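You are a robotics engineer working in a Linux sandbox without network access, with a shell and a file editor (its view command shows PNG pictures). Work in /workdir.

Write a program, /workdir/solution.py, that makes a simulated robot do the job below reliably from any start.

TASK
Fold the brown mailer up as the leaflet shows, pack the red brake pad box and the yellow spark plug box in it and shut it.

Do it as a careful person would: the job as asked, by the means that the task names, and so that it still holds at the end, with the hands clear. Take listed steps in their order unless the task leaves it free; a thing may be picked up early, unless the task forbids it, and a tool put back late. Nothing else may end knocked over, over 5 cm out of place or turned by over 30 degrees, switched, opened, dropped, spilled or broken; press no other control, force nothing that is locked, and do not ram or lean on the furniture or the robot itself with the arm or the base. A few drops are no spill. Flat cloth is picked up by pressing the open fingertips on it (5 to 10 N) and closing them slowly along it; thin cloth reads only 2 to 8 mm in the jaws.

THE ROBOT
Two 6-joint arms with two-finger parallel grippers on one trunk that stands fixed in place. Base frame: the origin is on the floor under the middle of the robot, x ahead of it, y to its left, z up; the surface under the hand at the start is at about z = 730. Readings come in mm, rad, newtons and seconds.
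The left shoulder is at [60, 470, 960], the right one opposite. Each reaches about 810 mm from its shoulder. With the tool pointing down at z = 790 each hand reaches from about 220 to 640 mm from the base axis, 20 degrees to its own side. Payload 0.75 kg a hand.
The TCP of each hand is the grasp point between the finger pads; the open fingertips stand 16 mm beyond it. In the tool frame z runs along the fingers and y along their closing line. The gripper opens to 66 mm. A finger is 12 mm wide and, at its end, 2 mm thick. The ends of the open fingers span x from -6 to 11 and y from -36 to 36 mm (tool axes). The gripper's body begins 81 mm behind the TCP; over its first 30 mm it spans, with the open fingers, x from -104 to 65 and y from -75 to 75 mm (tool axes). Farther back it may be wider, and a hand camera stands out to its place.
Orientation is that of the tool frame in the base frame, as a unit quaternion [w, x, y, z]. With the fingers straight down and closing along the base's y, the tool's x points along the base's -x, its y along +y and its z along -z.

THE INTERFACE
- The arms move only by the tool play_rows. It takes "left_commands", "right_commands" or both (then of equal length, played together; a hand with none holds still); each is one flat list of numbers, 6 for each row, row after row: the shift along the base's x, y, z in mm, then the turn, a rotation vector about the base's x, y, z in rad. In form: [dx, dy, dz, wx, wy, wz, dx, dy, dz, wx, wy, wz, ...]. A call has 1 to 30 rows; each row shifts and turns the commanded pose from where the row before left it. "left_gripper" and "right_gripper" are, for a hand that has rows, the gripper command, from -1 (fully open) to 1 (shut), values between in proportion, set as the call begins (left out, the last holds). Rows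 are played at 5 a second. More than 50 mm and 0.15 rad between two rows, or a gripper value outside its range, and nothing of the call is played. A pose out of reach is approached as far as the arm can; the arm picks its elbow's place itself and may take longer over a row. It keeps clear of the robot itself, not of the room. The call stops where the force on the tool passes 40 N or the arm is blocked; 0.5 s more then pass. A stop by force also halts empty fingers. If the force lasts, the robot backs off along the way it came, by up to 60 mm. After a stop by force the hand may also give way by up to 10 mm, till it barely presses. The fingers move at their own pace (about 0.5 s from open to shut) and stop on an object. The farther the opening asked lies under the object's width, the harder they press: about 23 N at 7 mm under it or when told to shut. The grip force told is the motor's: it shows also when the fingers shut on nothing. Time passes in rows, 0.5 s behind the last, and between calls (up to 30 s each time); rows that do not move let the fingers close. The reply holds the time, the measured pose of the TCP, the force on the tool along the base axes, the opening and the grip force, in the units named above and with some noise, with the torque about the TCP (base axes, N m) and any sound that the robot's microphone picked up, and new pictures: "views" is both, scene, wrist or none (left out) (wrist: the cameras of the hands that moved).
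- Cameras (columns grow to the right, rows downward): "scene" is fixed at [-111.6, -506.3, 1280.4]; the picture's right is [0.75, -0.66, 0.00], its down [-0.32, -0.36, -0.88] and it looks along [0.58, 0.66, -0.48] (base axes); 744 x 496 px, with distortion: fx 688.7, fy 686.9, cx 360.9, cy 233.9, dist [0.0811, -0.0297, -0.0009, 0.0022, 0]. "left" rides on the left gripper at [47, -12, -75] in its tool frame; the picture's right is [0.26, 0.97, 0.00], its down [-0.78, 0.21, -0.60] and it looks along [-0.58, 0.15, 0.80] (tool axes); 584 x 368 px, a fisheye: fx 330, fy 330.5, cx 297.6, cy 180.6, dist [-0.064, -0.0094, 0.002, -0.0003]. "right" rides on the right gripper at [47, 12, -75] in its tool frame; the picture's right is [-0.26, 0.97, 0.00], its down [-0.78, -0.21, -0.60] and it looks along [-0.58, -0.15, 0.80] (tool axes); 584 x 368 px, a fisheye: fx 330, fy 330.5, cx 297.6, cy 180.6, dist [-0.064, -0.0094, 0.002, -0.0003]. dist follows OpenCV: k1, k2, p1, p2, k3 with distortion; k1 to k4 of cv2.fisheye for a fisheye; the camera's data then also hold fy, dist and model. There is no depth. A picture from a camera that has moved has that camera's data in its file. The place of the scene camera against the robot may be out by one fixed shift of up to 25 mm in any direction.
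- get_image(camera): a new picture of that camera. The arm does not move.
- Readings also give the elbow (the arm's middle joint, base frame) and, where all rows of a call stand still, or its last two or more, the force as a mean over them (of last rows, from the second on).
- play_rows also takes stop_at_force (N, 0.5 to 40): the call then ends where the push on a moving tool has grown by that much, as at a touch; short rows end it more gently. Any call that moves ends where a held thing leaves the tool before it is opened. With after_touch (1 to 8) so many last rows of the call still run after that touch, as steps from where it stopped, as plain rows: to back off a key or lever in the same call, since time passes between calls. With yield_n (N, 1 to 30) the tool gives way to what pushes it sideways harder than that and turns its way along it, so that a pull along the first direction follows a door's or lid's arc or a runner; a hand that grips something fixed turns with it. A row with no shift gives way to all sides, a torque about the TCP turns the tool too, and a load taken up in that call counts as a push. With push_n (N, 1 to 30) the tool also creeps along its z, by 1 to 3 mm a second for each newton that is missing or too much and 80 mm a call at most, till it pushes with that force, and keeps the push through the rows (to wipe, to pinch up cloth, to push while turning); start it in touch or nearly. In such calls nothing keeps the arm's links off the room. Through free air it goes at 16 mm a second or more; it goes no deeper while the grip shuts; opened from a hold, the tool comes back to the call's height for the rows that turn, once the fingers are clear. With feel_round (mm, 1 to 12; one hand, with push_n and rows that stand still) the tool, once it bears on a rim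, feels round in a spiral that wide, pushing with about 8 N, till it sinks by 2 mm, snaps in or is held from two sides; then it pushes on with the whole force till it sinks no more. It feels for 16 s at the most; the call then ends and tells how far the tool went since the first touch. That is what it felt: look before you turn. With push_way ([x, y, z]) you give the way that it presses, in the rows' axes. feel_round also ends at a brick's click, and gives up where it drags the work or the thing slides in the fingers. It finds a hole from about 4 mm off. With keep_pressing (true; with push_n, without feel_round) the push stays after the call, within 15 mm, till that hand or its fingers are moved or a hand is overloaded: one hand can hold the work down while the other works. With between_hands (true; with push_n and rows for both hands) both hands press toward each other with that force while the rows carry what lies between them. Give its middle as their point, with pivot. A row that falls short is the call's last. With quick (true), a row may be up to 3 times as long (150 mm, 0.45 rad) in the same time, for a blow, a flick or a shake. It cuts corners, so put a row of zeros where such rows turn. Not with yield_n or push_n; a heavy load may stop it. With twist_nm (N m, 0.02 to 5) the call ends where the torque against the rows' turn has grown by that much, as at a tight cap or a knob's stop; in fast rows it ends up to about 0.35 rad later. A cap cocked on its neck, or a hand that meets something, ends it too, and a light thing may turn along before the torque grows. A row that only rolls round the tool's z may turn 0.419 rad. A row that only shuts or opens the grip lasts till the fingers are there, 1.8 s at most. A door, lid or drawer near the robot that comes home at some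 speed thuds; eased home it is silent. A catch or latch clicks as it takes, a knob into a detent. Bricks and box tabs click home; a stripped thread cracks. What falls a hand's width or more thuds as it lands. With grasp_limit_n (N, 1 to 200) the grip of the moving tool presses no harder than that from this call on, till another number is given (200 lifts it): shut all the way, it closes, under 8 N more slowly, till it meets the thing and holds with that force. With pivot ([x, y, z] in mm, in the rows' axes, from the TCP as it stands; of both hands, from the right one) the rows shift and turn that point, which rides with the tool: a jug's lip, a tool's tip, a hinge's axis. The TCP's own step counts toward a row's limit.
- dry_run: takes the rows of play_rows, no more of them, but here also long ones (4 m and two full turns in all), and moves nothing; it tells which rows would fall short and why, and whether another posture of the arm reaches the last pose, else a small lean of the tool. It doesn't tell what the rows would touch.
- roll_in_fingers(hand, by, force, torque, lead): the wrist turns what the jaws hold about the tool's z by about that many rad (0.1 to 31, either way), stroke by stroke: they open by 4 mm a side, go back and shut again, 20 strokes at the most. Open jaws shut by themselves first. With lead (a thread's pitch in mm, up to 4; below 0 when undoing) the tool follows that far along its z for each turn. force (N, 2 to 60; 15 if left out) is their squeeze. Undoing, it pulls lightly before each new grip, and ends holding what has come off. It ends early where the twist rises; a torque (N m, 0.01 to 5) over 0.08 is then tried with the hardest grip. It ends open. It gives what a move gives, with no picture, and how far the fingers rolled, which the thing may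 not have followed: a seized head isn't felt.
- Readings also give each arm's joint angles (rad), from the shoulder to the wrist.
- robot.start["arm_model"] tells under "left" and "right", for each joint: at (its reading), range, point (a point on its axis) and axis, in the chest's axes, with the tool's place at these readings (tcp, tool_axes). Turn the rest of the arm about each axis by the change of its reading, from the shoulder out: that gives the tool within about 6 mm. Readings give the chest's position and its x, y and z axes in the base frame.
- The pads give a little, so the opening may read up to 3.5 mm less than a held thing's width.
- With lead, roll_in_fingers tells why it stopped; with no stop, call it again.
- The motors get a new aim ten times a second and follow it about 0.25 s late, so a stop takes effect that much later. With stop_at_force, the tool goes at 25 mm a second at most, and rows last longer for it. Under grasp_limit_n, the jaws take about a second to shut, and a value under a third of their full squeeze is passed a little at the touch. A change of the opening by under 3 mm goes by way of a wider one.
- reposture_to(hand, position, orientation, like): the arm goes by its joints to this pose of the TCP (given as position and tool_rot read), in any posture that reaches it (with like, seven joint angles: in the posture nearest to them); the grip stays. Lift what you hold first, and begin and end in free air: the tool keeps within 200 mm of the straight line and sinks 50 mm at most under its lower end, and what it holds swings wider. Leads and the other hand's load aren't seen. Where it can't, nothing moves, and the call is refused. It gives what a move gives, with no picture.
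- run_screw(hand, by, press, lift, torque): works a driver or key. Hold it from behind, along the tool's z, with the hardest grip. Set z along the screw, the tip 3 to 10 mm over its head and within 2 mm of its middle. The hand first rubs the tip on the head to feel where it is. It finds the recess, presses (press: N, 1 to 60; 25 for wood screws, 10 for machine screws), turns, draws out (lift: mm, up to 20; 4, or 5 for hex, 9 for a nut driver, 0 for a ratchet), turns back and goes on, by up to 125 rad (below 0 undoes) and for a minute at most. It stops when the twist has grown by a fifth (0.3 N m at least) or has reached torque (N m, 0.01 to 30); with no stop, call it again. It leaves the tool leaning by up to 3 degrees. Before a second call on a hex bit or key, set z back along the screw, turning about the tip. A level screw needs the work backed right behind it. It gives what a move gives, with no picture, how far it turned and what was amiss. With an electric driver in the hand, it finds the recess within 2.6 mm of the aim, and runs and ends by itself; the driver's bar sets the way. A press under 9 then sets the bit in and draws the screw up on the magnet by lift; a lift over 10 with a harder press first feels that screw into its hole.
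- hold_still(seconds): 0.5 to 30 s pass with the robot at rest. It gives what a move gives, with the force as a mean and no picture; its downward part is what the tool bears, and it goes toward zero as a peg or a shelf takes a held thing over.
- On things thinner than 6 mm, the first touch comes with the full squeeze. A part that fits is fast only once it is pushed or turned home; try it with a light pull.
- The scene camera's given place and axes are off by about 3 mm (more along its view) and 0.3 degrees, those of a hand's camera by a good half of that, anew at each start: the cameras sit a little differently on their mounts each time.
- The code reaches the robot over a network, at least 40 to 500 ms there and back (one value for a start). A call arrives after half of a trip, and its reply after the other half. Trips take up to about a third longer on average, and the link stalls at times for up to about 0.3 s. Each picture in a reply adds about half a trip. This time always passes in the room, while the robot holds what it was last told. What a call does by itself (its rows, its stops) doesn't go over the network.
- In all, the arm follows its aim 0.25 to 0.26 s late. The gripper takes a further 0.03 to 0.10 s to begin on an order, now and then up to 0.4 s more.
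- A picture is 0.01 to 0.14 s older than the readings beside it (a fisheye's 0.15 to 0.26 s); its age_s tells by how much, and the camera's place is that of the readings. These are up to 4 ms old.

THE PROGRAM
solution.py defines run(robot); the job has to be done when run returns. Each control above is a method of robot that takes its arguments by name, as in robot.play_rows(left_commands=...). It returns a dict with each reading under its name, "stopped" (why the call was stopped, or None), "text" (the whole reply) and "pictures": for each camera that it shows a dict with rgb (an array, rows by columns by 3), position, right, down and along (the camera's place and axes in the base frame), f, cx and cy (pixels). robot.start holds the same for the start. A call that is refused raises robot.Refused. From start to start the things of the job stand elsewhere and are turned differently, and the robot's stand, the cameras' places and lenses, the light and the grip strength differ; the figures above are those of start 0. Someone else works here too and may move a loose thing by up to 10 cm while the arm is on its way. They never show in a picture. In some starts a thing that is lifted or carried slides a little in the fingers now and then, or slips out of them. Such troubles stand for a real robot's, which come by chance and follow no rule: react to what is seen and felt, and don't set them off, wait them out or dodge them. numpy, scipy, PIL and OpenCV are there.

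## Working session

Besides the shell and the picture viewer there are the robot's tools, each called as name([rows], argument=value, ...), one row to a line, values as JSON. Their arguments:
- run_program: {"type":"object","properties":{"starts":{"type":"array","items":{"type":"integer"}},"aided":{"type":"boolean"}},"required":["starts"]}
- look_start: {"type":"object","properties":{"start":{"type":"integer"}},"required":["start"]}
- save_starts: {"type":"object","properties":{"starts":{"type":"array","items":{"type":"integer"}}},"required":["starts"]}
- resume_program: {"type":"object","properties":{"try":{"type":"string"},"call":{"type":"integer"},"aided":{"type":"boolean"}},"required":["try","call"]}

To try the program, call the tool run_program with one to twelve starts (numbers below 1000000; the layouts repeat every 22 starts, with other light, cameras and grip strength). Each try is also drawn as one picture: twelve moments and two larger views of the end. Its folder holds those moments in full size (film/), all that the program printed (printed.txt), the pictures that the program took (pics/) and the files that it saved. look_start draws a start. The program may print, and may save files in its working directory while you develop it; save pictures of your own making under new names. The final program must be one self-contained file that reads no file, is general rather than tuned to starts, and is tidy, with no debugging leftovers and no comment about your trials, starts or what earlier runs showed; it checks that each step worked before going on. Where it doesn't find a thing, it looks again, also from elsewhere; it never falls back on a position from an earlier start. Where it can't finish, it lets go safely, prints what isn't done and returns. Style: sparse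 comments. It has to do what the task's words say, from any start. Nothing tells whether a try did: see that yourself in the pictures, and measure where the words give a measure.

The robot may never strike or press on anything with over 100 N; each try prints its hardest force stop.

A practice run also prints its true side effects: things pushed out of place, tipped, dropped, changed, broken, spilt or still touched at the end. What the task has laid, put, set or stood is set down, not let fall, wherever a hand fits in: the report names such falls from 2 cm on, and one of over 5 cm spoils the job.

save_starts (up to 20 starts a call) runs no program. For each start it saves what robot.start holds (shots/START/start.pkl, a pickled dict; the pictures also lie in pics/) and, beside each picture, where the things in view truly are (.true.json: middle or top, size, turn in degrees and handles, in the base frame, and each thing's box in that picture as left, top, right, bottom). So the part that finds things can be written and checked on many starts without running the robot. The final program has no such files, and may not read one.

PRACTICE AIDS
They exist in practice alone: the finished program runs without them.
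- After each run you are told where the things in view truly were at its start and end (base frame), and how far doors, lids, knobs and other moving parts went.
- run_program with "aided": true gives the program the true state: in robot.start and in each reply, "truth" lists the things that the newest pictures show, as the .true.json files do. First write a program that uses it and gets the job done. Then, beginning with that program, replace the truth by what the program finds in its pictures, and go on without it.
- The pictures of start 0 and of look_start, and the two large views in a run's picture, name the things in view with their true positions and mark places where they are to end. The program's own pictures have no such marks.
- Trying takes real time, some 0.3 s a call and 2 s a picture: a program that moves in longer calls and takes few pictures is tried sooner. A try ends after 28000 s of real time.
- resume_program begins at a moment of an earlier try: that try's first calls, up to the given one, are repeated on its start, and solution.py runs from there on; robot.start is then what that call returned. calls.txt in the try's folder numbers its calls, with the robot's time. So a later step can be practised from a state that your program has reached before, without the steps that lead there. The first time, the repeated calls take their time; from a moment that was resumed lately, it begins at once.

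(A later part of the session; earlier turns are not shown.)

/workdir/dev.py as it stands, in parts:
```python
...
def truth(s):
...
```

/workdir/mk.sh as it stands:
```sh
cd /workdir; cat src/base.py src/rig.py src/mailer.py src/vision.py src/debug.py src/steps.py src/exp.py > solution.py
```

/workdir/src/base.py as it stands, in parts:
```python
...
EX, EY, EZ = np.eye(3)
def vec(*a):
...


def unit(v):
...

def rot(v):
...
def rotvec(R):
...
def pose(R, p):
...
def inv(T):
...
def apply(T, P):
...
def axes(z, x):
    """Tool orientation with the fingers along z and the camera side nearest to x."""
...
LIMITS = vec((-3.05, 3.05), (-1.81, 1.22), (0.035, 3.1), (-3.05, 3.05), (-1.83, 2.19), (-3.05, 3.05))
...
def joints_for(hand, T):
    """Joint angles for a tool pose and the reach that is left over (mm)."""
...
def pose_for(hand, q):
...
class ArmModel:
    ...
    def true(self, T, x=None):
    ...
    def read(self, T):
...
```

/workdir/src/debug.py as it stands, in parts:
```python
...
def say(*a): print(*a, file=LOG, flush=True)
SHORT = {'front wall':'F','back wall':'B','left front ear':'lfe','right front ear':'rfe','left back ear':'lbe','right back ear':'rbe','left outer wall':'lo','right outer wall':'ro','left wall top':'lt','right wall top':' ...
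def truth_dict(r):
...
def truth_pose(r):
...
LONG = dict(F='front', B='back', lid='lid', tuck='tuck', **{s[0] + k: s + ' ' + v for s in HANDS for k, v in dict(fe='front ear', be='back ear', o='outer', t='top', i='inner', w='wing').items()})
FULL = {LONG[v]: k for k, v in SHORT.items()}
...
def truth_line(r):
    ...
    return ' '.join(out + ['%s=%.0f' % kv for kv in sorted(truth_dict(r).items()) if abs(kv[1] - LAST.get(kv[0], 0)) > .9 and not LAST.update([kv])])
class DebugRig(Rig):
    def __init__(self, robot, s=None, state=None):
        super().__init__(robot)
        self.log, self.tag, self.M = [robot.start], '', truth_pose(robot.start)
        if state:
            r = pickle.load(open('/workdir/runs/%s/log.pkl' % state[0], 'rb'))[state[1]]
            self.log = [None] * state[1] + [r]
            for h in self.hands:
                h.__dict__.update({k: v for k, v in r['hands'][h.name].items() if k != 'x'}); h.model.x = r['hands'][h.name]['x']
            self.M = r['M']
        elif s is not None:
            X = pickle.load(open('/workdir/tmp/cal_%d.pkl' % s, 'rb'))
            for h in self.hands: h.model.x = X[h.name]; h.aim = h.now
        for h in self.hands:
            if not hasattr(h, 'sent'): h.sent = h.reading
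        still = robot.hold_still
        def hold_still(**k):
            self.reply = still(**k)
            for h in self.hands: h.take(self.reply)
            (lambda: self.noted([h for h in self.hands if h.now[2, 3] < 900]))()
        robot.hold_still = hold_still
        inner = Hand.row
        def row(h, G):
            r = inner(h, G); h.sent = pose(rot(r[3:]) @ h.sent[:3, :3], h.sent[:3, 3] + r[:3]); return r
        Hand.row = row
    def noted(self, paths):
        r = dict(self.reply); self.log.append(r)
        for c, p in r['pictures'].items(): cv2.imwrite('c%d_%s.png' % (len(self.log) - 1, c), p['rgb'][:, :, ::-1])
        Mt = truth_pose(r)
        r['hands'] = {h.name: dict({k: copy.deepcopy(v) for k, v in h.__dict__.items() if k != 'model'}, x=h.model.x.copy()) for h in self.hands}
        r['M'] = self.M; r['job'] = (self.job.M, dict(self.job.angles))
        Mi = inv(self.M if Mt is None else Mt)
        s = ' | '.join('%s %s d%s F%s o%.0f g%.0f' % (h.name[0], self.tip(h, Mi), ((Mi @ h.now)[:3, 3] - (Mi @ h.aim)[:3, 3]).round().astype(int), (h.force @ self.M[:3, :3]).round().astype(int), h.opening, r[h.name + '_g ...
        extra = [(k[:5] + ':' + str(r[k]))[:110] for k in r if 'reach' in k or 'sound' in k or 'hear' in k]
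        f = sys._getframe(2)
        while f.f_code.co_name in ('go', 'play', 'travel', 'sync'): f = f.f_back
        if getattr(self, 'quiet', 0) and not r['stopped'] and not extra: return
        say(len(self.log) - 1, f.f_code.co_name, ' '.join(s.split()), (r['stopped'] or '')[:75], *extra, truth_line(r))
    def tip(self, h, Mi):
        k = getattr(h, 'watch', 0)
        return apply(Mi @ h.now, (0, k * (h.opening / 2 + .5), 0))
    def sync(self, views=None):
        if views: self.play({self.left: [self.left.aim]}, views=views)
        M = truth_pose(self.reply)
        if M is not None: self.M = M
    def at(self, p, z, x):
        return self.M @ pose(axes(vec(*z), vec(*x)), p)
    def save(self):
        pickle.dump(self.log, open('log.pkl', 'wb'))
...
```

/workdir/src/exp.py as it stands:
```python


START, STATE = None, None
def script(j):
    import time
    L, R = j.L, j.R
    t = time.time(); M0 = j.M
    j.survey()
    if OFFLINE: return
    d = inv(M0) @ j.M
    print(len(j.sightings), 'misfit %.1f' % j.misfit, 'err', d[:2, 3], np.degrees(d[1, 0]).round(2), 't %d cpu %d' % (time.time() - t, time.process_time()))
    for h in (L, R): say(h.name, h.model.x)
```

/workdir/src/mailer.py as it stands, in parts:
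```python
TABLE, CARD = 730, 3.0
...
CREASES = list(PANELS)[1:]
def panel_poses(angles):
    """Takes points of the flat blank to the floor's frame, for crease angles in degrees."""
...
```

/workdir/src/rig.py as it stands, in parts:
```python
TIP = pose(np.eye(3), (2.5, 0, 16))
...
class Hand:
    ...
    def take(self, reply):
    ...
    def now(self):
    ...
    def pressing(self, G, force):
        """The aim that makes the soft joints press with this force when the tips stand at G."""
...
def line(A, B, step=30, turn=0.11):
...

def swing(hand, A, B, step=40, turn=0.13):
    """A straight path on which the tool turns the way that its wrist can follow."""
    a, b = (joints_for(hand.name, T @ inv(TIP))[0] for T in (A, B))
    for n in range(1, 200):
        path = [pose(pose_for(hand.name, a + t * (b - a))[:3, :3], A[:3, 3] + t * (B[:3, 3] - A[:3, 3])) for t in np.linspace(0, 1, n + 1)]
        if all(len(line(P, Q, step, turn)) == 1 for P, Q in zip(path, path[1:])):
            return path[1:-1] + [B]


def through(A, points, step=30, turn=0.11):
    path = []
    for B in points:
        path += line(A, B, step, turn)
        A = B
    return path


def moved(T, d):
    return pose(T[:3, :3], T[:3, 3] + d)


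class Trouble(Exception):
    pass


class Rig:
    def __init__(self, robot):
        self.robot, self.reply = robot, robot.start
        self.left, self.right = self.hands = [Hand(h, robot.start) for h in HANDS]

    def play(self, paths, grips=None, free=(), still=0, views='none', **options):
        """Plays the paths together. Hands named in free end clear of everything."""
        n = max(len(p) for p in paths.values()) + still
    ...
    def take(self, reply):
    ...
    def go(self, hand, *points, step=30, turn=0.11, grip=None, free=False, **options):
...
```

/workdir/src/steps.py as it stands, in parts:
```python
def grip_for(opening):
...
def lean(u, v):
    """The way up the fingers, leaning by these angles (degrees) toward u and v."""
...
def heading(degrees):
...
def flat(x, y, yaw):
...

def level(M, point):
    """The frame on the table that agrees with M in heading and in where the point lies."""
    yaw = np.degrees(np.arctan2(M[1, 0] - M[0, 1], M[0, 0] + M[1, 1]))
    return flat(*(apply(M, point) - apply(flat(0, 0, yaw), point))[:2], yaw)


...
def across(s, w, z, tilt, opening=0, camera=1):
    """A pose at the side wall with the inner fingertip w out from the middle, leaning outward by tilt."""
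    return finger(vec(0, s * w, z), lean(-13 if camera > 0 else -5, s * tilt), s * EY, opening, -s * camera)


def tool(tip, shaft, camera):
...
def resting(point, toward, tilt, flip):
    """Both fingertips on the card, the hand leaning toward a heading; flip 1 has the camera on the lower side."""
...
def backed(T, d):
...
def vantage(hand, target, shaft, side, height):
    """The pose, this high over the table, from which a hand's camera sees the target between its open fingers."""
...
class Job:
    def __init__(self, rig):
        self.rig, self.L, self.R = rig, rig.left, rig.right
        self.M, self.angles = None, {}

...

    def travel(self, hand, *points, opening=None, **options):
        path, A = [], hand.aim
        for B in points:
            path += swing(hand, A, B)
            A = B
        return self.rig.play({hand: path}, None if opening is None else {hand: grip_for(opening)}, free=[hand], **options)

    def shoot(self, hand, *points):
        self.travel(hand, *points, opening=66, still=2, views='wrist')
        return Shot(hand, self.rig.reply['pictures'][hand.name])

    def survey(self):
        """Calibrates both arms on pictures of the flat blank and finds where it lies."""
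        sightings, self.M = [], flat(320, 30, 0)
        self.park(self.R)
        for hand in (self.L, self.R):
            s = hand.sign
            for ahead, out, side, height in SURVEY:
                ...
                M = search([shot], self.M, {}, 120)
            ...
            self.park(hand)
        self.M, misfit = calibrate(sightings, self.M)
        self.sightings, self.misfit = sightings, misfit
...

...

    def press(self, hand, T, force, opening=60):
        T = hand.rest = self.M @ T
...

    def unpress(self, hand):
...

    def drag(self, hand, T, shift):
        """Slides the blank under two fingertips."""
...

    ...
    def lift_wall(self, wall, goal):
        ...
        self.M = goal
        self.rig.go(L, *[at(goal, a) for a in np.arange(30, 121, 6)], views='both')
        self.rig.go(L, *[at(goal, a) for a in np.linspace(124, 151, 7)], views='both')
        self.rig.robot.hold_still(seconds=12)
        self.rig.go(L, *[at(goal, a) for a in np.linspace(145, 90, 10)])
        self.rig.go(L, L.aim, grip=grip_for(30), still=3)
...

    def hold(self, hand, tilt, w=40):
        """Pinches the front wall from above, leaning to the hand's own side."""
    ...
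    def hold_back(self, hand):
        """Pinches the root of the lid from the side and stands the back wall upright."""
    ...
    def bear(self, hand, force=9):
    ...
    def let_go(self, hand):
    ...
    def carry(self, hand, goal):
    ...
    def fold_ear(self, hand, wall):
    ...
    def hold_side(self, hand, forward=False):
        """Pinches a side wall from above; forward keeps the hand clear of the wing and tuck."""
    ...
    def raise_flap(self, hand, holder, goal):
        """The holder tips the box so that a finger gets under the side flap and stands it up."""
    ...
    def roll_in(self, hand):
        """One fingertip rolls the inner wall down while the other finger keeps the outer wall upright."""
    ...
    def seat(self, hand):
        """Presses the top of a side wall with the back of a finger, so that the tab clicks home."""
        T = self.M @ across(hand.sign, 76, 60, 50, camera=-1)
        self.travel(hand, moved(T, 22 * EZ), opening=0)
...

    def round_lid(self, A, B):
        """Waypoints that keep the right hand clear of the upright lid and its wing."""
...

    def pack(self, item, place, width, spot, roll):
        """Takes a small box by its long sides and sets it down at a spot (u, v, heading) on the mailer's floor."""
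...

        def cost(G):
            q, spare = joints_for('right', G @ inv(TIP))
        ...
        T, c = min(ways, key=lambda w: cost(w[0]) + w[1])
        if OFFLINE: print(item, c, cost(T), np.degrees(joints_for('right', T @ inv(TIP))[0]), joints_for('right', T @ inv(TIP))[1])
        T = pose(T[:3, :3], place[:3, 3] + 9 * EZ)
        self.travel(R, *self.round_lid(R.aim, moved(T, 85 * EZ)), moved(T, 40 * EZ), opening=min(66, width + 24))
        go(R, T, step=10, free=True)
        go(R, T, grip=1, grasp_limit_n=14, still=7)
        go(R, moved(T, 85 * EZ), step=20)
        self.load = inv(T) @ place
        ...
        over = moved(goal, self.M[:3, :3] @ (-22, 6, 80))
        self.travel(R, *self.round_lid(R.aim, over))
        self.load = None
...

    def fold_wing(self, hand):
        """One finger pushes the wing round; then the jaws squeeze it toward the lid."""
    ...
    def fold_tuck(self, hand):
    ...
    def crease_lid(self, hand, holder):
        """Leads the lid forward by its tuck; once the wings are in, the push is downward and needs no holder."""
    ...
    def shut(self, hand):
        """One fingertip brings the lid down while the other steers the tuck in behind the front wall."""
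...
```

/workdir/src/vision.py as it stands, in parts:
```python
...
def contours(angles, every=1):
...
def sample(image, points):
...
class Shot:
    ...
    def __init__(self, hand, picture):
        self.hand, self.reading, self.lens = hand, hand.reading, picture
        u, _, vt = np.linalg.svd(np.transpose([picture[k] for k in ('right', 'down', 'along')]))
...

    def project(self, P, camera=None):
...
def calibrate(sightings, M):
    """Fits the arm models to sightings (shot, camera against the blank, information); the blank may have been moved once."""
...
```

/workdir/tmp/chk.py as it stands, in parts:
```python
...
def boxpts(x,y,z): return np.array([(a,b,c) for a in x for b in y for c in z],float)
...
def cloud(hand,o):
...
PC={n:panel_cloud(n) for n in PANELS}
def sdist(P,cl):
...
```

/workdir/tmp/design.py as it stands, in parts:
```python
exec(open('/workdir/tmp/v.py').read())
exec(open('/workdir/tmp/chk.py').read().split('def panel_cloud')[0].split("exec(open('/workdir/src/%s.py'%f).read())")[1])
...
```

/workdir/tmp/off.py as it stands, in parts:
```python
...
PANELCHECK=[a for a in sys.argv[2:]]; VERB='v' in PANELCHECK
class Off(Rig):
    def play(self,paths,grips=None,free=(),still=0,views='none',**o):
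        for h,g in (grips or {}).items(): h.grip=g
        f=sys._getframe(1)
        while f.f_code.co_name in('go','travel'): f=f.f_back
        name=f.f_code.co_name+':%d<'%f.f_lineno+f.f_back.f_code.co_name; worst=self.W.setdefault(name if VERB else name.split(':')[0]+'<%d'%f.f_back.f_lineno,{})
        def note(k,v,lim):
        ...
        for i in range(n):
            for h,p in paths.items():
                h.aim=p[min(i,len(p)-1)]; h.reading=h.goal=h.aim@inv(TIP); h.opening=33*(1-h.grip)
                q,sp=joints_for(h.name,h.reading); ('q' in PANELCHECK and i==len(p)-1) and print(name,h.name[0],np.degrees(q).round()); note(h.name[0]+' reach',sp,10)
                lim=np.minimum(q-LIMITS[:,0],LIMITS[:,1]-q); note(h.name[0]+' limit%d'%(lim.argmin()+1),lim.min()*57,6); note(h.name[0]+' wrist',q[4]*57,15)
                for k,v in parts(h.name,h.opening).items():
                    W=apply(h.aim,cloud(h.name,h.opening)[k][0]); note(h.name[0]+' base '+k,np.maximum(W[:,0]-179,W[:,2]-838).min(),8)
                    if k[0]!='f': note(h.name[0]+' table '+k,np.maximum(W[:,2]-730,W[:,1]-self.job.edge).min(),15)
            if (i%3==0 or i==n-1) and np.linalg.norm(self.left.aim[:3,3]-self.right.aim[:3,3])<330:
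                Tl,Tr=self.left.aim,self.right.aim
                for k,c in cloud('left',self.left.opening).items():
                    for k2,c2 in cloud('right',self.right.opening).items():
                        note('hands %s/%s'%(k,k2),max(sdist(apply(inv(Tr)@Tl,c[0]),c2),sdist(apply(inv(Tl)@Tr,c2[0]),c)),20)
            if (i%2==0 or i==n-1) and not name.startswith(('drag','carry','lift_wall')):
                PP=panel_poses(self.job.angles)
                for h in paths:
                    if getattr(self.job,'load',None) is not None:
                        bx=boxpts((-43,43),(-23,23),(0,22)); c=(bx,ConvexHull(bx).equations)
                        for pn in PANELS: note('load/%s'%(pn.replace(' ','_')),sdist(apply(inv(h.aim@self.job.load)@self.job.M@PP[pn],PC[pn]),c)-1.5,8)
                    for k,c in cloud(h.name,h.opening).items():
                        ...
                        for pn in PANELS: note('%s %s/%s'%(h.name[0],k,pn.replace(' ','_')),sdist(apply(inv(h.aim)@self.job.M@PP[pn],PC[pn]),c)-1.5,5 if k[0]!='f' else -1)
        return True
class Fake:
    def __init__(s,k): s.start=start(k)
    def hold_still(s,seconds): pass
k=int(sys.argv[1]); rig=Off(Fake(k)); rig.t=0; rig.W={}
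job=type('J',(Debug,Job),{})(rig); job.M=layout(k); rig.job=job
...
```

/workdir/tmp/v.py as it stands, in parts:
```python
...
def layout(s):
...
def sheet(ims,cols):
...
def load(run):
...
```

View /workdir/tmp/a.png

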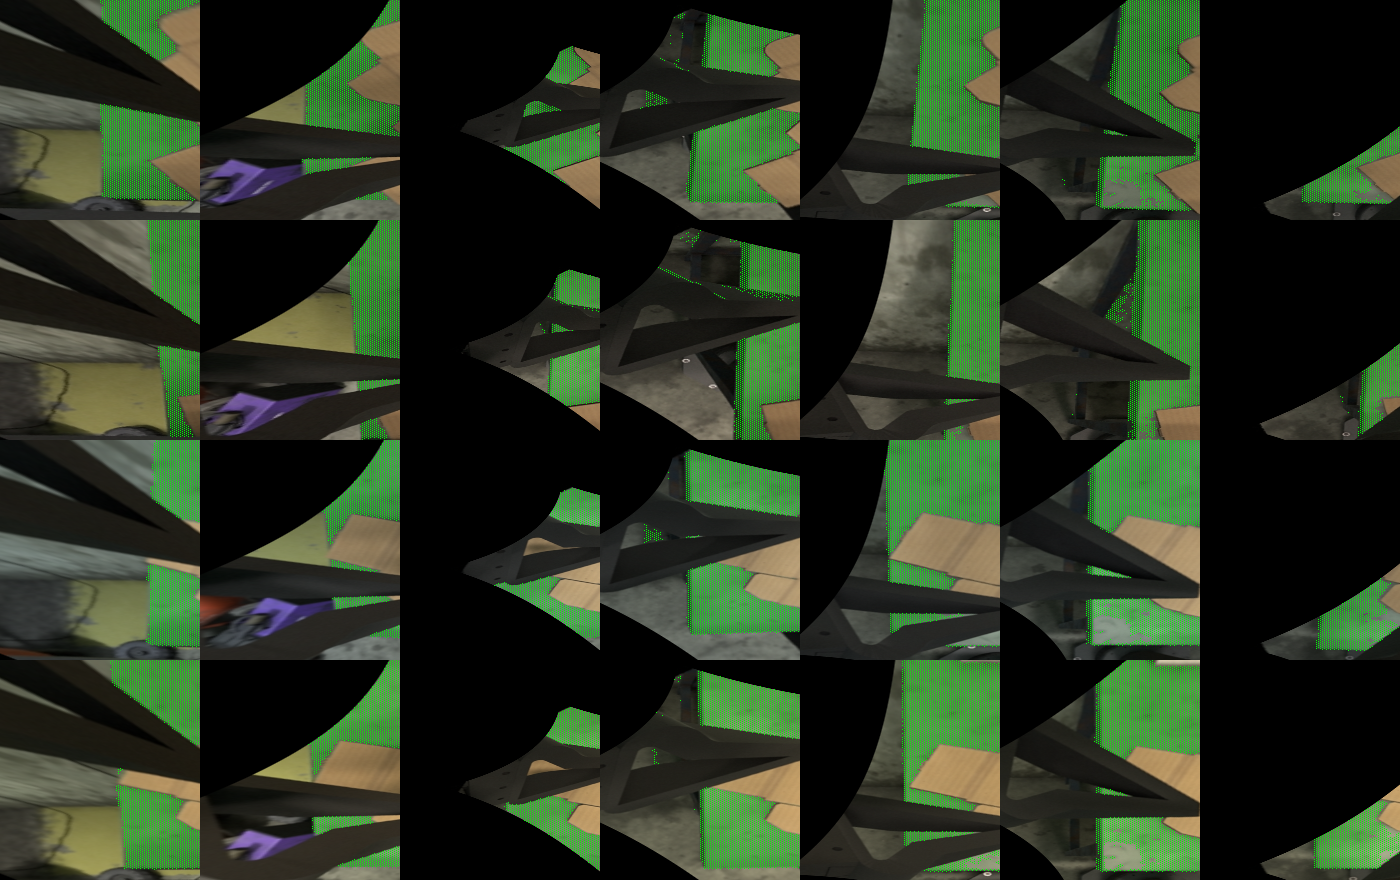

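```bash
cd /workdir
python3 - <<'EOF'
s=open('src/vision.py').read()
s+='''

def table_edge(shots):
    """How far the table reaches to the left."""
    ys = np.arange(180, 420)
    grid, step = np.stack(np.meshgrid(np.arange(290, 560, 3), ys, [TABLE]), -1)[:, :, 0], 0
    for shot in shots:
        pixels = shot.project(grid)
        table, beyond = (sample(mask.astype(np.float32), pixels) for mask in (shot.table, ~shot.table & ~shot.card))
        step += (table[:-16] * table[5:-11] * beyond[11:-5] * beyond[16:]).sum(1)
    return ys[8 + np.convolve(step, np.hanning(9), 'same').argmax()]
'''
open('src/vision.py','w').write(s)
s=open('src/steps.py').read()
a=s.index("        self.M, misfit = calibrate("); b=s.index("    def press(")
s=s[:a]+'''        self.M, self.misfit = calibrate(sightings, self.M)
        for hand in self.rig.hands:
            hand.aim = hand.now
        self.edge = table_edge([self.shoot(self.L, vantage(self.L, vec(420, 290, TABLE), EZ, heading(250), 170))])

    def outlook(self, hand, out=175):
        s = hand.sign
        return self.M @ tool((-30, s * out, 190), lean(0, 5 * s), s * EY)

    def risen(self, hand):
        return pose(hand.aim[:3, :3], (*hand.aim[:2, 3], max(hand.aim[2, 3], TABLE + 110)))

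    def park(self, hand):
        self.travel(hand, self.risen(hand), self.outlook(hand, 265))

    def photograph(self):
        hands = self.rig.hands
        paths = {hand: swing(hand, hand.aim, self.risen(hand)) + swing(hand, self.risen(hand), self.outlook(hand)) for hand in hands}
        self.rig.play(paths, dict.fromkeys(hands, -1), hands, still=2, views='wrist')
        return [Shot(hand, self.rig.reply['pictures'][hand.name]) for hand in hands]

'''+s[b:]
a=s.index("    def drag("); b=s.index("        self.rig.robot.hold_still(seconds=12)\n        self.rig.go(L, *[at(goal, a) for a in np.linspace(145")
s=s[:a]+'''    def drag(self, goal):
        """Slides the blank under two fingertips."""
        L, T = self.L, resting((35, 40), 0, 0, -1)
        self.press(L, T, 8)
        poses = line(L.rest, goal @ T, 10, 0.04)
        way = unit(poses[-1][:3, 3] - L.rest[:3, 3])
        self.rig.go(L, *[L.pressing(P, 4.5 * way - 8 * EZ) for P in [L.rest] + poses], L.pressing(poses[-1], -8 * EZ), step=12)
        self.M, L.rest = goal, poses[-1]
        self.unpress(L)

    def overhang(self):
        goal = flat(320, self.edge - 102, 0)
        for _ in range(4):
            if 6 < apply(self.M, (84, 116, 0))[1] - self.edge < 30 and abs(yaw_of(self.M)) < 10:
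                break
            self.drag(goal)
            self.look()

    def lift_wall(self, wall):
        """Pinches the wall's left ear where it overhangs the table, lays the blank straight and creases the wall."""
        L, s, ear = self.L, 1 if wall == 'back' else -1, 'left %s ear' % wall
        grasp, goal = pose(axes(-heading(90 - 15 * s), s * EX), (85 * s, 119, CARD / 2)), flat(392, self.edge - 102, 0)
        at = lambda M, a: M @ panel_poses({wall: a, ear: np.interp(a, (30, 110, 150), (14, 0, -18))})[ear] @ grasp
        T = moved(at(self.M, 0), -5 * EZ)
        self.travel(L, moved(T, vec(0, 70, 90)), moved(T, 55 * EY), opening=44)
        self.rig.go(L, T, step=12, free=True)
        self.rig.go(L, T, grip=1, still=5)
        frames = line(self.M, goal, 12, 0.06)
        rises = [22 + max(0, M[0, 3] - self.M[0, 3]) / 3.2 for M in frames]
        self.rig.go(L, *[at(self.M, a) for a in (6, 12, 18)], *map(at, frames, rises))
        self.M = goal
        self.rig.go(L, *[at(goal, a) for a in (*np.arange(rises[-1] + 6, 121, 6), *np.linspace(124, 151, 7))])
'''+s[b:]
s=s.replace(", views='both'","")
s=s.replace('''def level(M, point):
    """The frame on the table that agrees with M in heading and in where the point lies."""
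    yaw = np.degrees(np.arctan2(M[1, 0] - M[0, 1], M[0, 0] + M[1, 1]))
    return flat(*(apply(M, point) - apply(flat(0, 0, yaw), point))[:2], yaw)
''','''def yaw_of(M):
    return np.degrees(np.arctan2(M[1, 0] - M[0, 1], M[0, 0] + M[1, 1]))


def level(M, point):
    """The frame on the table that agrees with M in heading and in where the point lies."""
    return flat(*(apply(M, point) - apply(flat(0, 0, yaw_of(M)), point))[:2], yaw_of(M))
''')
s=s.replace("        self.M, self.angles = None, {}","        self.M, self.angles = flat(320, 30, 0), dict.fromkeys(CREASES, 0)").replace("        sightings, self.M = [], flat(320, 30, 0)\n","        sightings = []\n")
s=s.replace("        if OFFLINE: print(item, c, cost(T), np.degrees(joints_for('right', T @ inv(TIP))[0]), joints_for('right', T @ inv(TIP))[1])\n","")
s=s.replace('''        self.travel(R, *self.round_lid(R.aim, moved(T, 85 * EZ)), moved(T, 40 * EZ), opening=min(66, width + 24))
''','''        self.travel(R, moved(T, 85 * EZ), moved(T, 40 * EZ), opening=min(66, width + 24))
''')
s+='''
    def square_up(self):
        """With the lid held down, pushes the front wall upright against the tuck."""
        L, at = self.L, lambda u: tool((u, 20, 48), lean(-18, 22), EY)
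        T = self.M @ at(-68)
        self.travel(L, backed(T, 90), opening=0)
        self.press(self.R, tool((0, -35, 62), lean(0, -38), -EY), 9, 50)
        self.rig.go(L, T, step=8, free=True)
        self.rig.go(L, self.at(L, at(-55), 3 * EX), step=3)
        self.rig.robot.hold_still(seconds=15)
        self.rig.go(L, T, backed(T, 60), step=8, free=True)
        self.unpress(self.R)
'''
open('src/steps.py','w').write(s)

s=open('src/debug.py').read()
a=s.index("class DebugRig")
s=s[:a]+'''class DebugRig(Rig):
    def __init__(self, robot, state=None):
        super().__init__(robot)
        self.log, self.G, self.quiet = [robot.start], np.eye(4), 0
        if state:
            old = pickle.load(open('/workdir/runs/%s/log.pkl' % state[0], 'rb')); r = old[state[1]]
            self.log, self.G = [None] * state[1] + [r], old[-1]['G']
            for h in self.hands:
                h.__dict__.update({k: v for k, v in r['hands'][h.name].items() if k != 'x'}); h.model.x = old[-1]['x'][h.name]
        still = robot.hold_still
        def hold_still(**k):
            self.take(still(**k))
            (lambda: self.noted([h for h in self.hands if h.now[2, 3] < 900]))()
            return self.reply
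        robot.hold_still = hold_still
    def true_pose(self):
        for r in self.log[::-1]:
            M = r and truth_pose(r)
            if M is not None: return self.G @ M
    def noted(self, paths):
        r = dict(self.reply); self.log.append(r); job = self.job
        for c, p in r['pictures'].items(): cv2.imwrite('c%d_%s.png' % (len(self.log) - 1, c), p['rgb'][:, :, ::-1])
        r['hands'] = {h.name: dict({k: copy.deepcopy(v) for k, v in h.__dict__.items() if k != 'model'}, x=h.model.x.copy()) for h in self.hands}
        r['job'] = {k: copy.deepcopy(v) for k, v in job.__dict__.items() if k not in ('rig', 'L', 'R', 'shots')}
        Mt = self.true_pose(); Mi = inv(job.M if Mt is None else Mt)
        s = ' | '.join('%s %s d%s F%s o%.0f g%.0f' % (h.name[0], (Mi @ h.now)[:3, 3], ((Mi @ h.now)[:3, 3] - (Mi @ h.aim)[:3, 3]).round().astype(int), (h.force @ job.M[:3, :3]).round().astype(int), h.opening, r[h.name + '_gripper_force']) for h in paths)
        extra = [(k[:5] + ':' + str(r[k]))[:110] for k in r if 'reach' in k or 'sound' in k or 'hear' in k]
        f = sys._getframe(2)
        while f.f_code.co_name in ('go', 'play', 'travel', 'shoot', '<lambda>', '<listcomp>', 'wait', 'hold_still'): f = f.f_back
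        r['where'] = f.f_code.co_name
        if r['where'] == 'survey' and not r['stopped'] and not extra: return
        say(len(self.log) - 1, r['where'], ' '.join(s.split()), (r['stopped'] or '')[:75], *extra, truth_line(r))
    def save(self):
        self.log[-1].update(G=self.G, x={h.name: h.model.x for h in self.hands})
        pickle.dump(self.log, open('log.pkl', 'wb'))
class Debug:
    def survey(self):
        if OFFLINE: return
        super().survey()
        if 'truth' in self.rig.reply:
            self.rig.G = np.eye(4); self.rig.G = self.M @ inv(self.rig.true_pose())
        say('# misfit %.1f edge %d' % (self.misfit, self.edge), self.rig.G[:2, 3], self.L.model.x[12:15], self.R.model.x[12:15])
    def true_item(self, name):
        from_ = [r for r in self.rig.log[::-1] if r] if not OFFLINE else [{'truth': truth(LAYOUT).values()}]
        t = [t for r in from_ for t in r.get('truth', []) if t['name'].startswith(name)][0]
        return self.rig.G @ flat(*t['centre'][:2], t['yaw'] + 90)
    def true_angles(self):
        out = {}
        for r in self.rig.log: out.update({LONG[k]: v for k, v in truth_dict(r or {}).items()})
        return out
    def item(self, name):
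        R = self.R
        for x in (400, 520): self.shoot(R, *([self.outlook(R, 265)] if x == 400 else []), vantage(R, vec(x, -230, TABLE), EZ, heading(250), 160))
        self.shoot(R, vantage(R, self.true_item(name)[:3, 3], EZ, heading(215), 90))
        return self.true_item(name)
    def look(self):
        self.photograph()
        if not OFFLINE:
            self.M = self.rig.true_pose(); self.angles.update(self.true_angles())
            say('#', ' '.join('%s=%.0f' % (SHORT[FULL[k]], v) for k, v in self.angles.items() if abs(v) > 2))
OFFLINE = False
def run(robot):
    rig = DebugRig(robot, STATE)
    job = type('J', (Debug, Job), {})(rig); rig.job = job
    if STATE: job.__dict__.update(rig.log[-1]['job'])
    try: script(job)
    except Trouble as e: say('# TROUBLE', e); print('trouble', e, len(rig.log))
    finally: rig.save()
'''
s=s.replace("Rig.noted","Rig.noted")
open('src/debug.py','w').write(s)
s=open('src/vision.py').read()
s=s.replace("        self.hand, self.reading, self.lens = hand, hand.reading, picture","        self.hand, self.reading, self.lens = hand, hand.reading, picture")
open('src/vision.py','w').write(s)
open('src/exp.py','w').write('''

STATE = None
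def script(j):
    L, R = j.L, j.R
    def need(ok, what):
        if not OFFLINE and not ok: raise Trouble(what)
    A = j.angles
    j.survey()
    j.look(); j.overhang()
    j.lift_wall('back'); j.look(); need(A['back'] > 65, 'back')
    j.lift_wall('front'); j.look(); need(A['front'] > 65, 'front')
    j.park(L); j.hold(R, 45, 60); j.carry(R, flat(380, 125, 0)); j.bear(R); j.fold_ear(L, 'front'); j.fold_ear(L, 'back'); j.let_go(R); j.look()
    need(min(A['left front ear'], A['left back ear']) > 55, 'left ears')
    j.park(R); j.hold(L, 40, 45); j.carry(L, flat(380, 140, 0)); j.bear(L); j.fold_ear(R, 'front'); j.fold_ear(R, 'back'); j.let_go(L); j.look()
    need(min(A['right front ear'], A['right back ear']) > 55, 'right ears')
    j.park(R); j.hold_back(L); j.raise_flap(R, L, flat(370, 30, 0)); j.roll_in(R); j.seat(R); j.let_go(L); j.look()
    need(A['right top'] > 72 and A['right outer'] > 80, 'right side')
    j.park(L); j.hold_side(R); j.raise_flap(L, R, j.M); j.roll_in(L); j.seat(L); j.let_go(R); j.look()
    need(A['left top'] > 72 and A['left outer'] > 80, 'left side')
    j.park(L); j.pack(j.item('red'), 46, (4, -43, 180), 8); j.look()
    j.park(L); j.pack(j.item('yellow'), 24, (-6, 27, -90), 12); j.look()
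    j.park(R); j.hold_side(L, True); j.bear(L); j.fold_tuck(R); j.fold_wing(R); j.let_go(L); j.look()
    need(A['tuck'] > 55 and A['right wing'] > 75, 'tuck, wing')
    j.park(L); j.hold_side(R, True); j.bear(R); j.fold_wing(L); j.let_go(R); j.look()
    need(A['left wing'] > 75, 'left wing')
    j.park(L); j.hold_side(R, True); j.bear(R); j.crease_lid(L, R); j.look()
    j.park(R); j.shut(L); j.look()
    j.square_up(); j.look()
''')
s=open('src/steps.py').read()
s=s.replace("def pack(self, item, place,","def pack(self, place,")
open('src/steps.py','w').write(s)

s=open('tmp/off.py').read()
a=s.index("k=int(sys.argv[1])")
s=s[:a]+'''ALL={}
for LAYOUT in (range(22) if sys.argv[1]=='all' else map(int,sys.argv[1].split(','))):
    rig=Off(Fake(LAYOUT)); rig.t=0; rig.W={}; rig.G=np.eye(4); rig.reply=dict(rig.reply)
    job=type('J',(Debug,Job),{})(rig); job.M=layout(LAYOUT); rig.job=job; job.edge=EDGE.get(LAYOUT,290)
    THINGS={n+str(i):(flat(*t['centre'][:2],t['yaw']+90),t) for i,(n,t) in enumerate(truth(LAYOUT).items()) if not n.startswith('brown') and 'centre' in t and 'size' in t and t['centre'][2]>700}
    if STATE and 'r' in PANELCHECK:
        r=pickle.load(open('/workdir/runs/%s/log.pkl'%STATE[0],'rb'))[STATE[1]]; job.__dict__.update(r['job'])
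        for h in rig.hands: h.__dict__.update({k:v for k,v in r['hands'][h.name].items() if k!='x'})
    else:
        for h in rig.hands: h.aim=job.outlook(h,265)
    script(job)
    for n,w in rig.W.items():
        for k,v in w.items(): ALL.setdefault(n,{}).setdefault(k,[]).append((v,LAYOUT))
for n,w in ALL.items():
    if w: print(n,' '.join('[%s %d @%d x%d]'%(k,*min(v),len(v)) for k,v in w.items()))
print('time %d'%rig.t)
'''
s=s.replace("        return True\n","""        for h,p in paths.items():
            if h.name=='right':
                for G in p[::2]+p[-1:]:
                    if G[2,3]<860:
                        for tn,(T,t) in THINGS.items():
                            if name.startswith('pack') and tn.startswith(('red brake','yellow spark')) and np.linalg.norm(T[:2,3]-G[:2,3])<45 or np.linalg.norm(T[:2,3]-G[:2,3])>250: continue
                            if tn.startswith(('red brake','yellow spark')) and self.job.angles['tuck']>5: continue
                            a,b,c=t['size']; bx=boxpts((-b/2,b/2),(-a/2,a/2),(0,c)); hull=(bx,ConvexHull(bx).equations)
                            for k,cl in cloud(h.name,h.opening).items(): note('thing %s/%s'%(k[0],tn[:6]),sdist(apply(inv(T)@G,cl[0]),hull),8)
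        if 'raise_flap' in name or 'carry' in name or 'fold_ear' in name:
            rim=apply(self.job.M@panel_poses(self.job.angles)['right inner'],PC['right inner'])
            for tn,(T,t) in THINGS.items():
                a,b,c=t['size']; bx=boxpts((-b/2,b/2),(-a/2,a/2),(0,c)); note('flap/'+tn[:6],sdist(apply(inv(T),rim),(bx,ConvexHull(bx).equations)),15)
        return True
class Shot:
    def __init__(s,*a): pass
EDGE={1:300,6:260,10:312,20:298}
""")
s=s.replace("('go','travel')","('go','travel','shoot')").replace("        for h,g in (grips","        self.reply['pictures']=dict(left=0,right=0)\n        for h,g in (grips")
open('tmp/off.py','w').write(s)
EOF
sh mk.sh; python3 -c "
from dev import *
for n,t in truth(1).items():
    if not n.startswith('brown'): print(n,t.get('centre'),t.get('size'),t.get('yaw'))
"; time python3 tmp/off.py 1,6,10
```

```text
red brake pad box [487.0, -222.0, 741.0] [46.0, 70.0, 22.0] 158.0
yellow spark plug box [564.0, -140.0, 741.0] [24.0, 86.0, 22.0] -109.0
round orange lens [305.0, -300.0, 754.0] [54.0, 54.0, 48.0] -90.0
blue jet kit box [323.0, -163.0, 739.0] [40.0, 56.0, 18.0] -121.0
fold_ear<1054 [l table rail 14 @1 x2]
bear<821 [l rail/left_wing 4 @1 x3] [r eye/lid 4 @1 x3] [r eye/right_wing 3 @1 x3] [r base eye -11 @1 x3] [r d405/tuck 3 @1 x3] [r base rail 7 @1 x3]
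fold_ear<1056 [r table rail 14 @1 x3] [thing r/yellow 7 @10 x1]
bear<876 [l rail/left_wing 4 @1 x3] [r eye/lid 3 @1 x3] [r eye/right_wing 3 @1 x3]
both<878 [r rail/right_inner -6 @1 x3] [r d405/tuck -18 @1 x3]
roll_in<1058 [r eye/right_wing 3 @1 x3] [r base d405 6 @1 x3] [r rail/front 0 @1 x3] [r rail/right_outer 2 @1 x3] [r rail/right_top 2 @1 x3] [r rail/right_inner 2 @1 x3] [r rail/right_front_ear 3 @1 x3]
seat<1058 [r rail/lid -15 @1 x3] [r rail/tuck -14 @1 x3] [r rail/right_wing -11 @1 x3] [r d405/tuck -7 @1 x3]
roll_in<1060 [l eye/left_wing 3 @1 x3] [hands rail/rail 16 @1 x3] [l rail/front 4 @1 x3]
seat<1060 [l rail/lid -12 @1 x3] [l rail/tuck -13 @1 x3] [l rail/left_wing -6 @1 x3] [l d405/tuck -13 @1 x3]
pack<1062 [r base d405 0 @1 x3]
pack<1063 [r rail/lid 0 @1 x3] [r f-1/front -4 @1 x3] [r d405/tuck -12 @10 x1] [r d405/right_wing -18 @10 x1] [r mount/right_wing 1 @10 x1]
fold_wing<1064 [r rail/right_wing 4 @1 x3]
hold_side<1066 [r base eye 6 @1 x3]
bear<1066 [r base eye 5 @1 x3]
fold_wing<1066 [l rail/left_wing 4 @1 x3]
let_go<1066 [r base eye -2 @1 x3]
hold_side<1068 [r base eye -2 @1 x3]
bear<1068 [r base eye -9 @1 x3]
let_go<999 [r base rail 7 @1 x3] [r base eye -11 @1 x3]
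square_up<1070 [l wrist 10 @1 x3] [l base rail -11 @1 x3]
photograph<606 [r reach 5 @10 x1]
time 651
real	1m36.906s
user	1m29.113s
sys	0m6.591s
```

```bash
cd /workdir && grep -E "roll_in|seat|raise_flap|both" runs/048_start4/log.txt | sed 's/\.[0-9]*\([] ]\)/\1/g; s/\[ */[/g; s/ g0 / /' | cut -c1-170
```

```text
112 seat r [0 -80 82] d[1 -1 1] F[8 6 -7] o0 g26  M365,36,732 0 t0
113 seat r [-0 -78 60] d[6 13 22] F[3 7 14] o0 g26  heard:click M365,37,731 -1 t0 ri=98 rt=81
114 seat r [-0 -76 89] d[-2 3 0] F[6 7 -6] o0 g25  M365,37,732 -1 t0
123 raise_flap r [-6 -89 38] d[1 -1 -4] F[6 10 0] o8 g33  M377,29,754 -2 t12
124 raise_flap l [-7 241 46] d[-1 -2 1] F[-4 1 4] o0 g25  M377,29,754 -2 t13
125 raise_flap l [-6 208 34] d[0 1 0] F[-6 1 5] o0 g26  
126 both r [-6 -90 37] d[3 -2 0] F[-5 -12 2] o8 g33 | l [-7 188 47] d[2 3 -2] F[0 3 -6] o0 g26  M380,31,734 -3 t1 B=90 li=10 lo=22 lt=11
128 raise_flap l [-5 99 101] d[2 3 -2] F[-6 5 3] o0 g26  lbe=89 lfe=88 li=6 lo=83 lt=7
130 both r [-7 -90 38] d[1 2 0] F[-1 -1 -2] o8 g33 | l [-7 96 100] d[1 2 -2] F[9 -3 -6] o0 g26  M380,35,733 -2 t1 lo=85 ri=99
132 roll_in l [-4 98 95] d[2 3 -2] F[7 -4 -4] o0 g26  M377,34,732 -3 t0
133 roll_in l [-5 102 92] d[0 -1 0] F[6 -6 -3] o28  lbe=90 lfe=90 li=6 lo=90 lt=7
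134 roll_in l [-2 110 88 ] d[1 0 1] F[2 0 5] o56  li=10 lt=11
135 roll_in l [-2 81 52] d[2 0 4] F[-5 5 5] o56  M377,33,732 -3 t0 li=11 lt=82
136 roll_in l [-2 73 47] d[3 -1 5] F[-6 7 4] o44  M377,33,731 -3 t0 lfe=92 li=18 lt=89
137 roll_in l [-0 75 39] d[6 2 5] F[-6 10 7] o38 g2  M377,33,731 -4 t0 li=35 lt=90
138 roll_in l [-2 79 28] d[5 3 4] F[-5 9 6] o30 g3  M377,32,731 -4 t0 li=56
139 roll_in l [-2 82 23] d[0 0 0] F[6 -7 -4] o29 stopped in row 3 (left hand): the held thing left the tool; the commanded p M378,31,731 -4 t0 F=84 lfe=90 li=63 lt=92
140 roll_in l [-3 82 21] d[5 2 5] F[-4 7 5] o26 g2  M378,32,731 -4 t0 li=65 lt=92
141 roll_in l [-5 84 14] d[3 3 2] F[-1 4 4] o23 g1  li=78 lo=89 lt=87
142 roll_in l [-5 90 15 ] d[1 2 0] F[8 -8 -6] o8 g33  M377,32,732 -3 t0 li=110 lo=90 lt=70
143 roll_in l [-5 90 15] d[1 2 0] F[4 -5 -7] o9 g8  
144 roll_in l [-8 90 4] d[14 -11 21] F[2 -2 22] o9 g6  heard:click M376,33,731 -3 t0 li=100 lt=81
145 roll_in l [-8 92 5] d[0 2 4] F[2 -2 -5] o26  M376,32,732 -3 t0 li=99
146 roll_in l [-26 91 71] d[-3 0 1] F[7 -7 -5] o26  
147 seat l [-5 77 80] d[1 1 -1] F[7 -3 -7] o0 g25  
148 seat l [-7 76 59] d[7 -11 18] F[6 -8 13] o0 g24  M376,33,731 -3 t0 li=89 lt=90
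149 seat l [-6 75 89] d[-1 -1 -1] F[6 -4 -7] o0 g24  li=88 lt=91
```

```bash
cd /workdir && python3 - <<'EOF'
s=open('src/rig.py').read()
a=s.index("def swing("); b=s.index("def through(")
s=s[:a]+'''def swing(hand, A, B, step=40, turn=0.13):
    """A straight path on which the tool turns the way that its wrist can follow."""
    a, b = (joints_for(hand.name, T @ inv(TIP))[0] for T in (A, B))
    at = lambda t: pose(pose_for(hand.name, a + t * (b - a))[:3, :3], A[:3, 3] + t * (B[:3, 3] - A[:3, 3]))
    rough = [at(t)[:3, :3] for t in np.linspace(0, 1, 7)]
    n = 1 + int(max(np.linalg.norm(B[:3, 3] - A[:3, 3]) / step, *(6 * np.linalg.norm(rotvec(Q @ P.T)) / turn for P, Q in zip(rough, rough[1:]))))
    return [at(i / n) for i in range(1, n)] + [B]


def swings(hand, points):
    return [T for A, B in zip([hand.aim, *points], points) for T in swing(hand, A, B)]


# The gripper as boxes round the fingertips' frame: tips, fingers, rail, the two cameras, motor.
BODY = vec(((-14, -42, -45), (14, 42, 0)), ((-32, -56, -91), (23, 56, -45)), ((-41, -75, -121), (26, 75, -91)),
           ((25, -29, -116), (63, 29, -88)), ((-123, -23, -156), (-32, 23, -111)), ((-35, -36, -250), (30, 36, -121)))
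CORNERS = np.array([corner for box in BODY for corner in product(*box.T)])


def crowding(hand, path, obstacles):
    """How far a path falls short of room toward obstacle points, the robot's base, the leaflet and the arm's limits."""
    short = 0
    for T in path:
        q, spare = joints_for(hand.name, T @ inv(TIP))
        P, (x, _, z) = apply(inv(T), obstacles)[:, None], apply(T, CORNERS).T
        gap = np.linalg.norm(np.maximum(0, np.maximum(BODY[:, 0] - P, P - BODY[:, 1])), axis=2).min()
        rooms = vec(gap, spare - 15, np.maximum(x - 179, z - 838).min(), (435 + z / 4 - x).min(), 100 * np.minimum(q - LIMITS[:, 0], LIMITS[:, 1] - q).min(), 60 * q[4])
        short += (np.maximum(0, 18 - rooms) ** 2).sum()
    return short


'''+s[b:]
open('src/rig.py','w').write(s)
s=open('src/steps.py').read()
a=s.index("    def travel("); b=s.index("    def shoot(")
s=s[:a]+'''    def obstacles(self, hand):
        panels = [apply(self.M, P) for P in contours(self.angles, 3)]
        other = self.L if hand is self.R else self.R
        return np.vstack(panels + [(P + P.mean(0)) / 2 for P in panels] + [apply(other.aim, CORNERS)])

    def route(self, hand, goal, *beyond):
        """The path to goal, with the detour that leaves the most room."""
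        obstacles, best = self.obstacles(hand), (np.inf, None)
        for u, v, z in sorted(product((0, -50), (0, 60, 120), (0, 50, 110)), key=np.linalg.norm):
            detour = self.M[:3, :3] @ (u, hand.sign * v, z)
            if np.linalg.norm(detour) > best[0]:
                break
            points = [moved(hand.aim, detour), moved(goal, detour), goal] if detour.any() else [goal]
            cost = crowding(hand, swings(hand, points), obstacles) + np.linalg.norm(detour)
            best = min(best, (cost, points), key=lambda way: way[0])
        return swings(hand, best[1] + list(beyond))

    def travel(self, hand, *points, opening=None, **options):
        self.rig.play({hand: self.route(hand, *points)}, None if opening is None else {hand: grip_for(opening)}, [hand], **options)

'''+s[b:]
a=s.index("    def risen("); b=s.index("    def press(")
s=s[:a]+'''    def park(self, hand):
        self.travel(hand, self.outlook(hand, 265))

    def photograph(self):
        hands = sorted(self.rig.hands, key=lambda hand: hand.aim[2, 3])
        return [self.shoot(hand, self.outlook(hand)) for hand in hands]

'''+s[b:]
a=s.index("    def round_lid("); b=s.index("    def pack(")
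s=s[:a]+s[b:]
a=s.index("        def cost(G):"); b=s.index("        go(R, T, step=10, free=True)\n        go(R, T, grip=1, grasp_limit_n=14")
s=s[:a]+'''        obstacles = self.obstacles(R)
        ways = [(moved(place @ pose(rot(np.radians(turn + skew) * EZ) @ rot(np.radians(a) * EX) @ grasp[:3, :3], 0), 9 * EZ), abs(a) + 1.5 * abs(skew))
                for turn in (0, 180) for a in range(-12, 13, 4) for skew in range(-15, 16, 5)]
        T = min(ways, key=lambda way: crowding(R, [way[0], moved(way[0], 70 * EZ)], obstacles) / 10 + way[1])[0]
        self.travel(R, moved(T, 70 * EZ), moved(T, 40 * EZ), opening=min(66, width + 24))
'''+s[b:]
s=s.replace("self.travel(R, *self.round_lid(R.aim, over))","self.travel(R, over)").replace("go(R, moved(T, 85 * EZ), step=20)","go(R, moved(T, 70 * EZ), step=20)")
s=s.replace("across(hand.sign, 76, 60, 50, camera=-1)","across(hand.sign, 76, 60, 50)")
open('src/steps.py','w').write(s)
s=open('src/debug.py').read()
s=s.replace("self.shoot(R, *([self.outlook(R, 265)] if x == 400 else []), vantage","self.shoot(R, vantage")
open('src/debug.py','w').write(s)
s=open('src/exp.py').read().replace("flat(370, 30, 0)","flat(380, 30, 0)")
open('src/exp.py','w').write(s)
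s=open('tmp/off.py').read()
s=s.replace("class Fake:","Hand.pressing=lambda s,G,f: G\nclass Fake:")
open('tmp/off.py','w').write(s)
EOF
sh mk.sh; time python3 tmp/off.py 10
```

```text
photograph<628 [r reach 5 @10 x1]
fold_ear<1075 [l table rail 14 @10 x1]
fold_ear<1077 [thing r/yellow 6 @10 x1] [r table rail 14 @10 x1]
both<908 [r d405/tuck 0 @10 x1] [r mount/tuck -2 @10 x1]
roll_in<1079 [r eye/right_wing 3 @10 x1]
seat<1079 [r eye/right_wing 4 @10 x1]
roll_in<1081 [l eye/left_wing 3 @10 x1] [hands rail/rail 18 @10 x1]
seat<1081 [l eye/left_wing 4 @10 x1]
pack<1084 [r rail/lid 0 @10 x1] [r f-1/front -4 @10 x1]
fold_wing<1085 [r rail/right_wing 4 @10 x1]
fold_wing<1087 [l rail/left_wing 4 @10 x1]
square_up<1091 [l wrist 14 @10 x1]
time 661
real	0m37.194s
user	0m33.504s
sys	0m2.321s
```

```bash
cd /workdir && python3 - <<'EOF'
s=open('src/steps.py').read()
s=s.replace("lean(-13 if camera > 0 else -5, s * tilt)","lean(-13, s * tilt)")
s=s.replace("tool((-30, s * out, 190), lean(0, 5 * s), s * EY)","tool((-30, s * max(out, 30 - s * self.M[1, 3]), 190), lean(0, 5 * s), s * EY)")
open('src/steps.py','w').write(s)
EOF
sh mk.sh; (python3 tmp/off.py 0,1,2,3,5,6 > tmp/o1.txt &  python3 tmp/off.py 7,8,9,11,12,13 > tmp/o2.txt; wait); cat tmp/o1.txt tmp/o2.txt | grep -v "eye/\|table rail\|fold_wing"
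```

```text
both<908 [r rail/right_inner 3 @0 x6] [r d405/tuck -5 @0 x6]
pack<1084 [load/front -4 @2 x2] [load/right_front_ear -3 @2 x2] [load/right_outer -4 @2 x2] [load/right_top -3 @2 x2] [load/right_inner 0 @2 x2] [r rail/lid 0 @0 x6] [r f-1/front -4 @0 x6] [thing f/round  -12 @2 x1] [thing f/red br 7 @5 x1] [load/right_wing 2 @5 x1]
square_up<1091 [l wrist 14 @0 x6]
pack<1083 [r limit2 5 @3 x1] [thing f/yellow 3 @5 x1]
time 661
both<908 [r rail/right_inner 3 @7 x6] [r d405/tuck -5 @7 x6]
pack<1084 [thing f/round  -5 @7 x1] [r rail/lid 0 @7 x6] [r f-1/front -4 @7 x6] [load/right_wing 5 @12 x2] [load/right_front_ear -2 @12 x2] [load/right_outer -4 @11 x2] [load/right_top -2 @12 x2] [load/front -4 @12 x2] [load/right_inner -1 @12 x2] [thing f/red br 5 @12 x1]
square_up<1091 [l wrist 14 @7 x6]
time 666
```

```bash
cd /workdir && cat > tmp/t.py <<'EOF'
exec(open('/workdir/tmp/v.py').read())
ims=[]
for k in range(22):
    im=np.full((240,230,3),255,np.uint8); P=lambda p:(int((-p[1]-60)*.6),int((640-p[0])*.55))
    things=[]
    for c in ['scene','left','right']: things+=json.load(open(f'/workdir/shots/{k}/pics/000_{c}.true.json'))['things']
    for t in things:
        n=t['name']
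        if n.startswith('brown') or 'size' not in t or 'centre' not in t: continue
        a,b,c=t['size']; T=flat(*t['centre'][:2],t['yaw']+90)
        col=(0,0,255) if n.startswith('red brake') else (0,200,220) if n.startswith('yellow spark') else (255,0,0) if 'blue jet' in n else (90,90,90)
        if 'round' in n: cv2.circle(im,P(t['centre']),int(a*.29),col,1)
        else: cv2.polylines(im,[np.array([P(apply(T,(x*b/2,y*a/2,0))) for x,y in((1,1),(1,-1),(-1,-1),(-1,1))])],True,col,1)
    cv2.putText(im,str(k),(3,15),0,.5,(0,0,0)); im[-1]=0; im[:,-1]=0; ims.append(im)
sheet(ims,6)
EOF
python3 tmp/t.py
```

```text
(no output)
```

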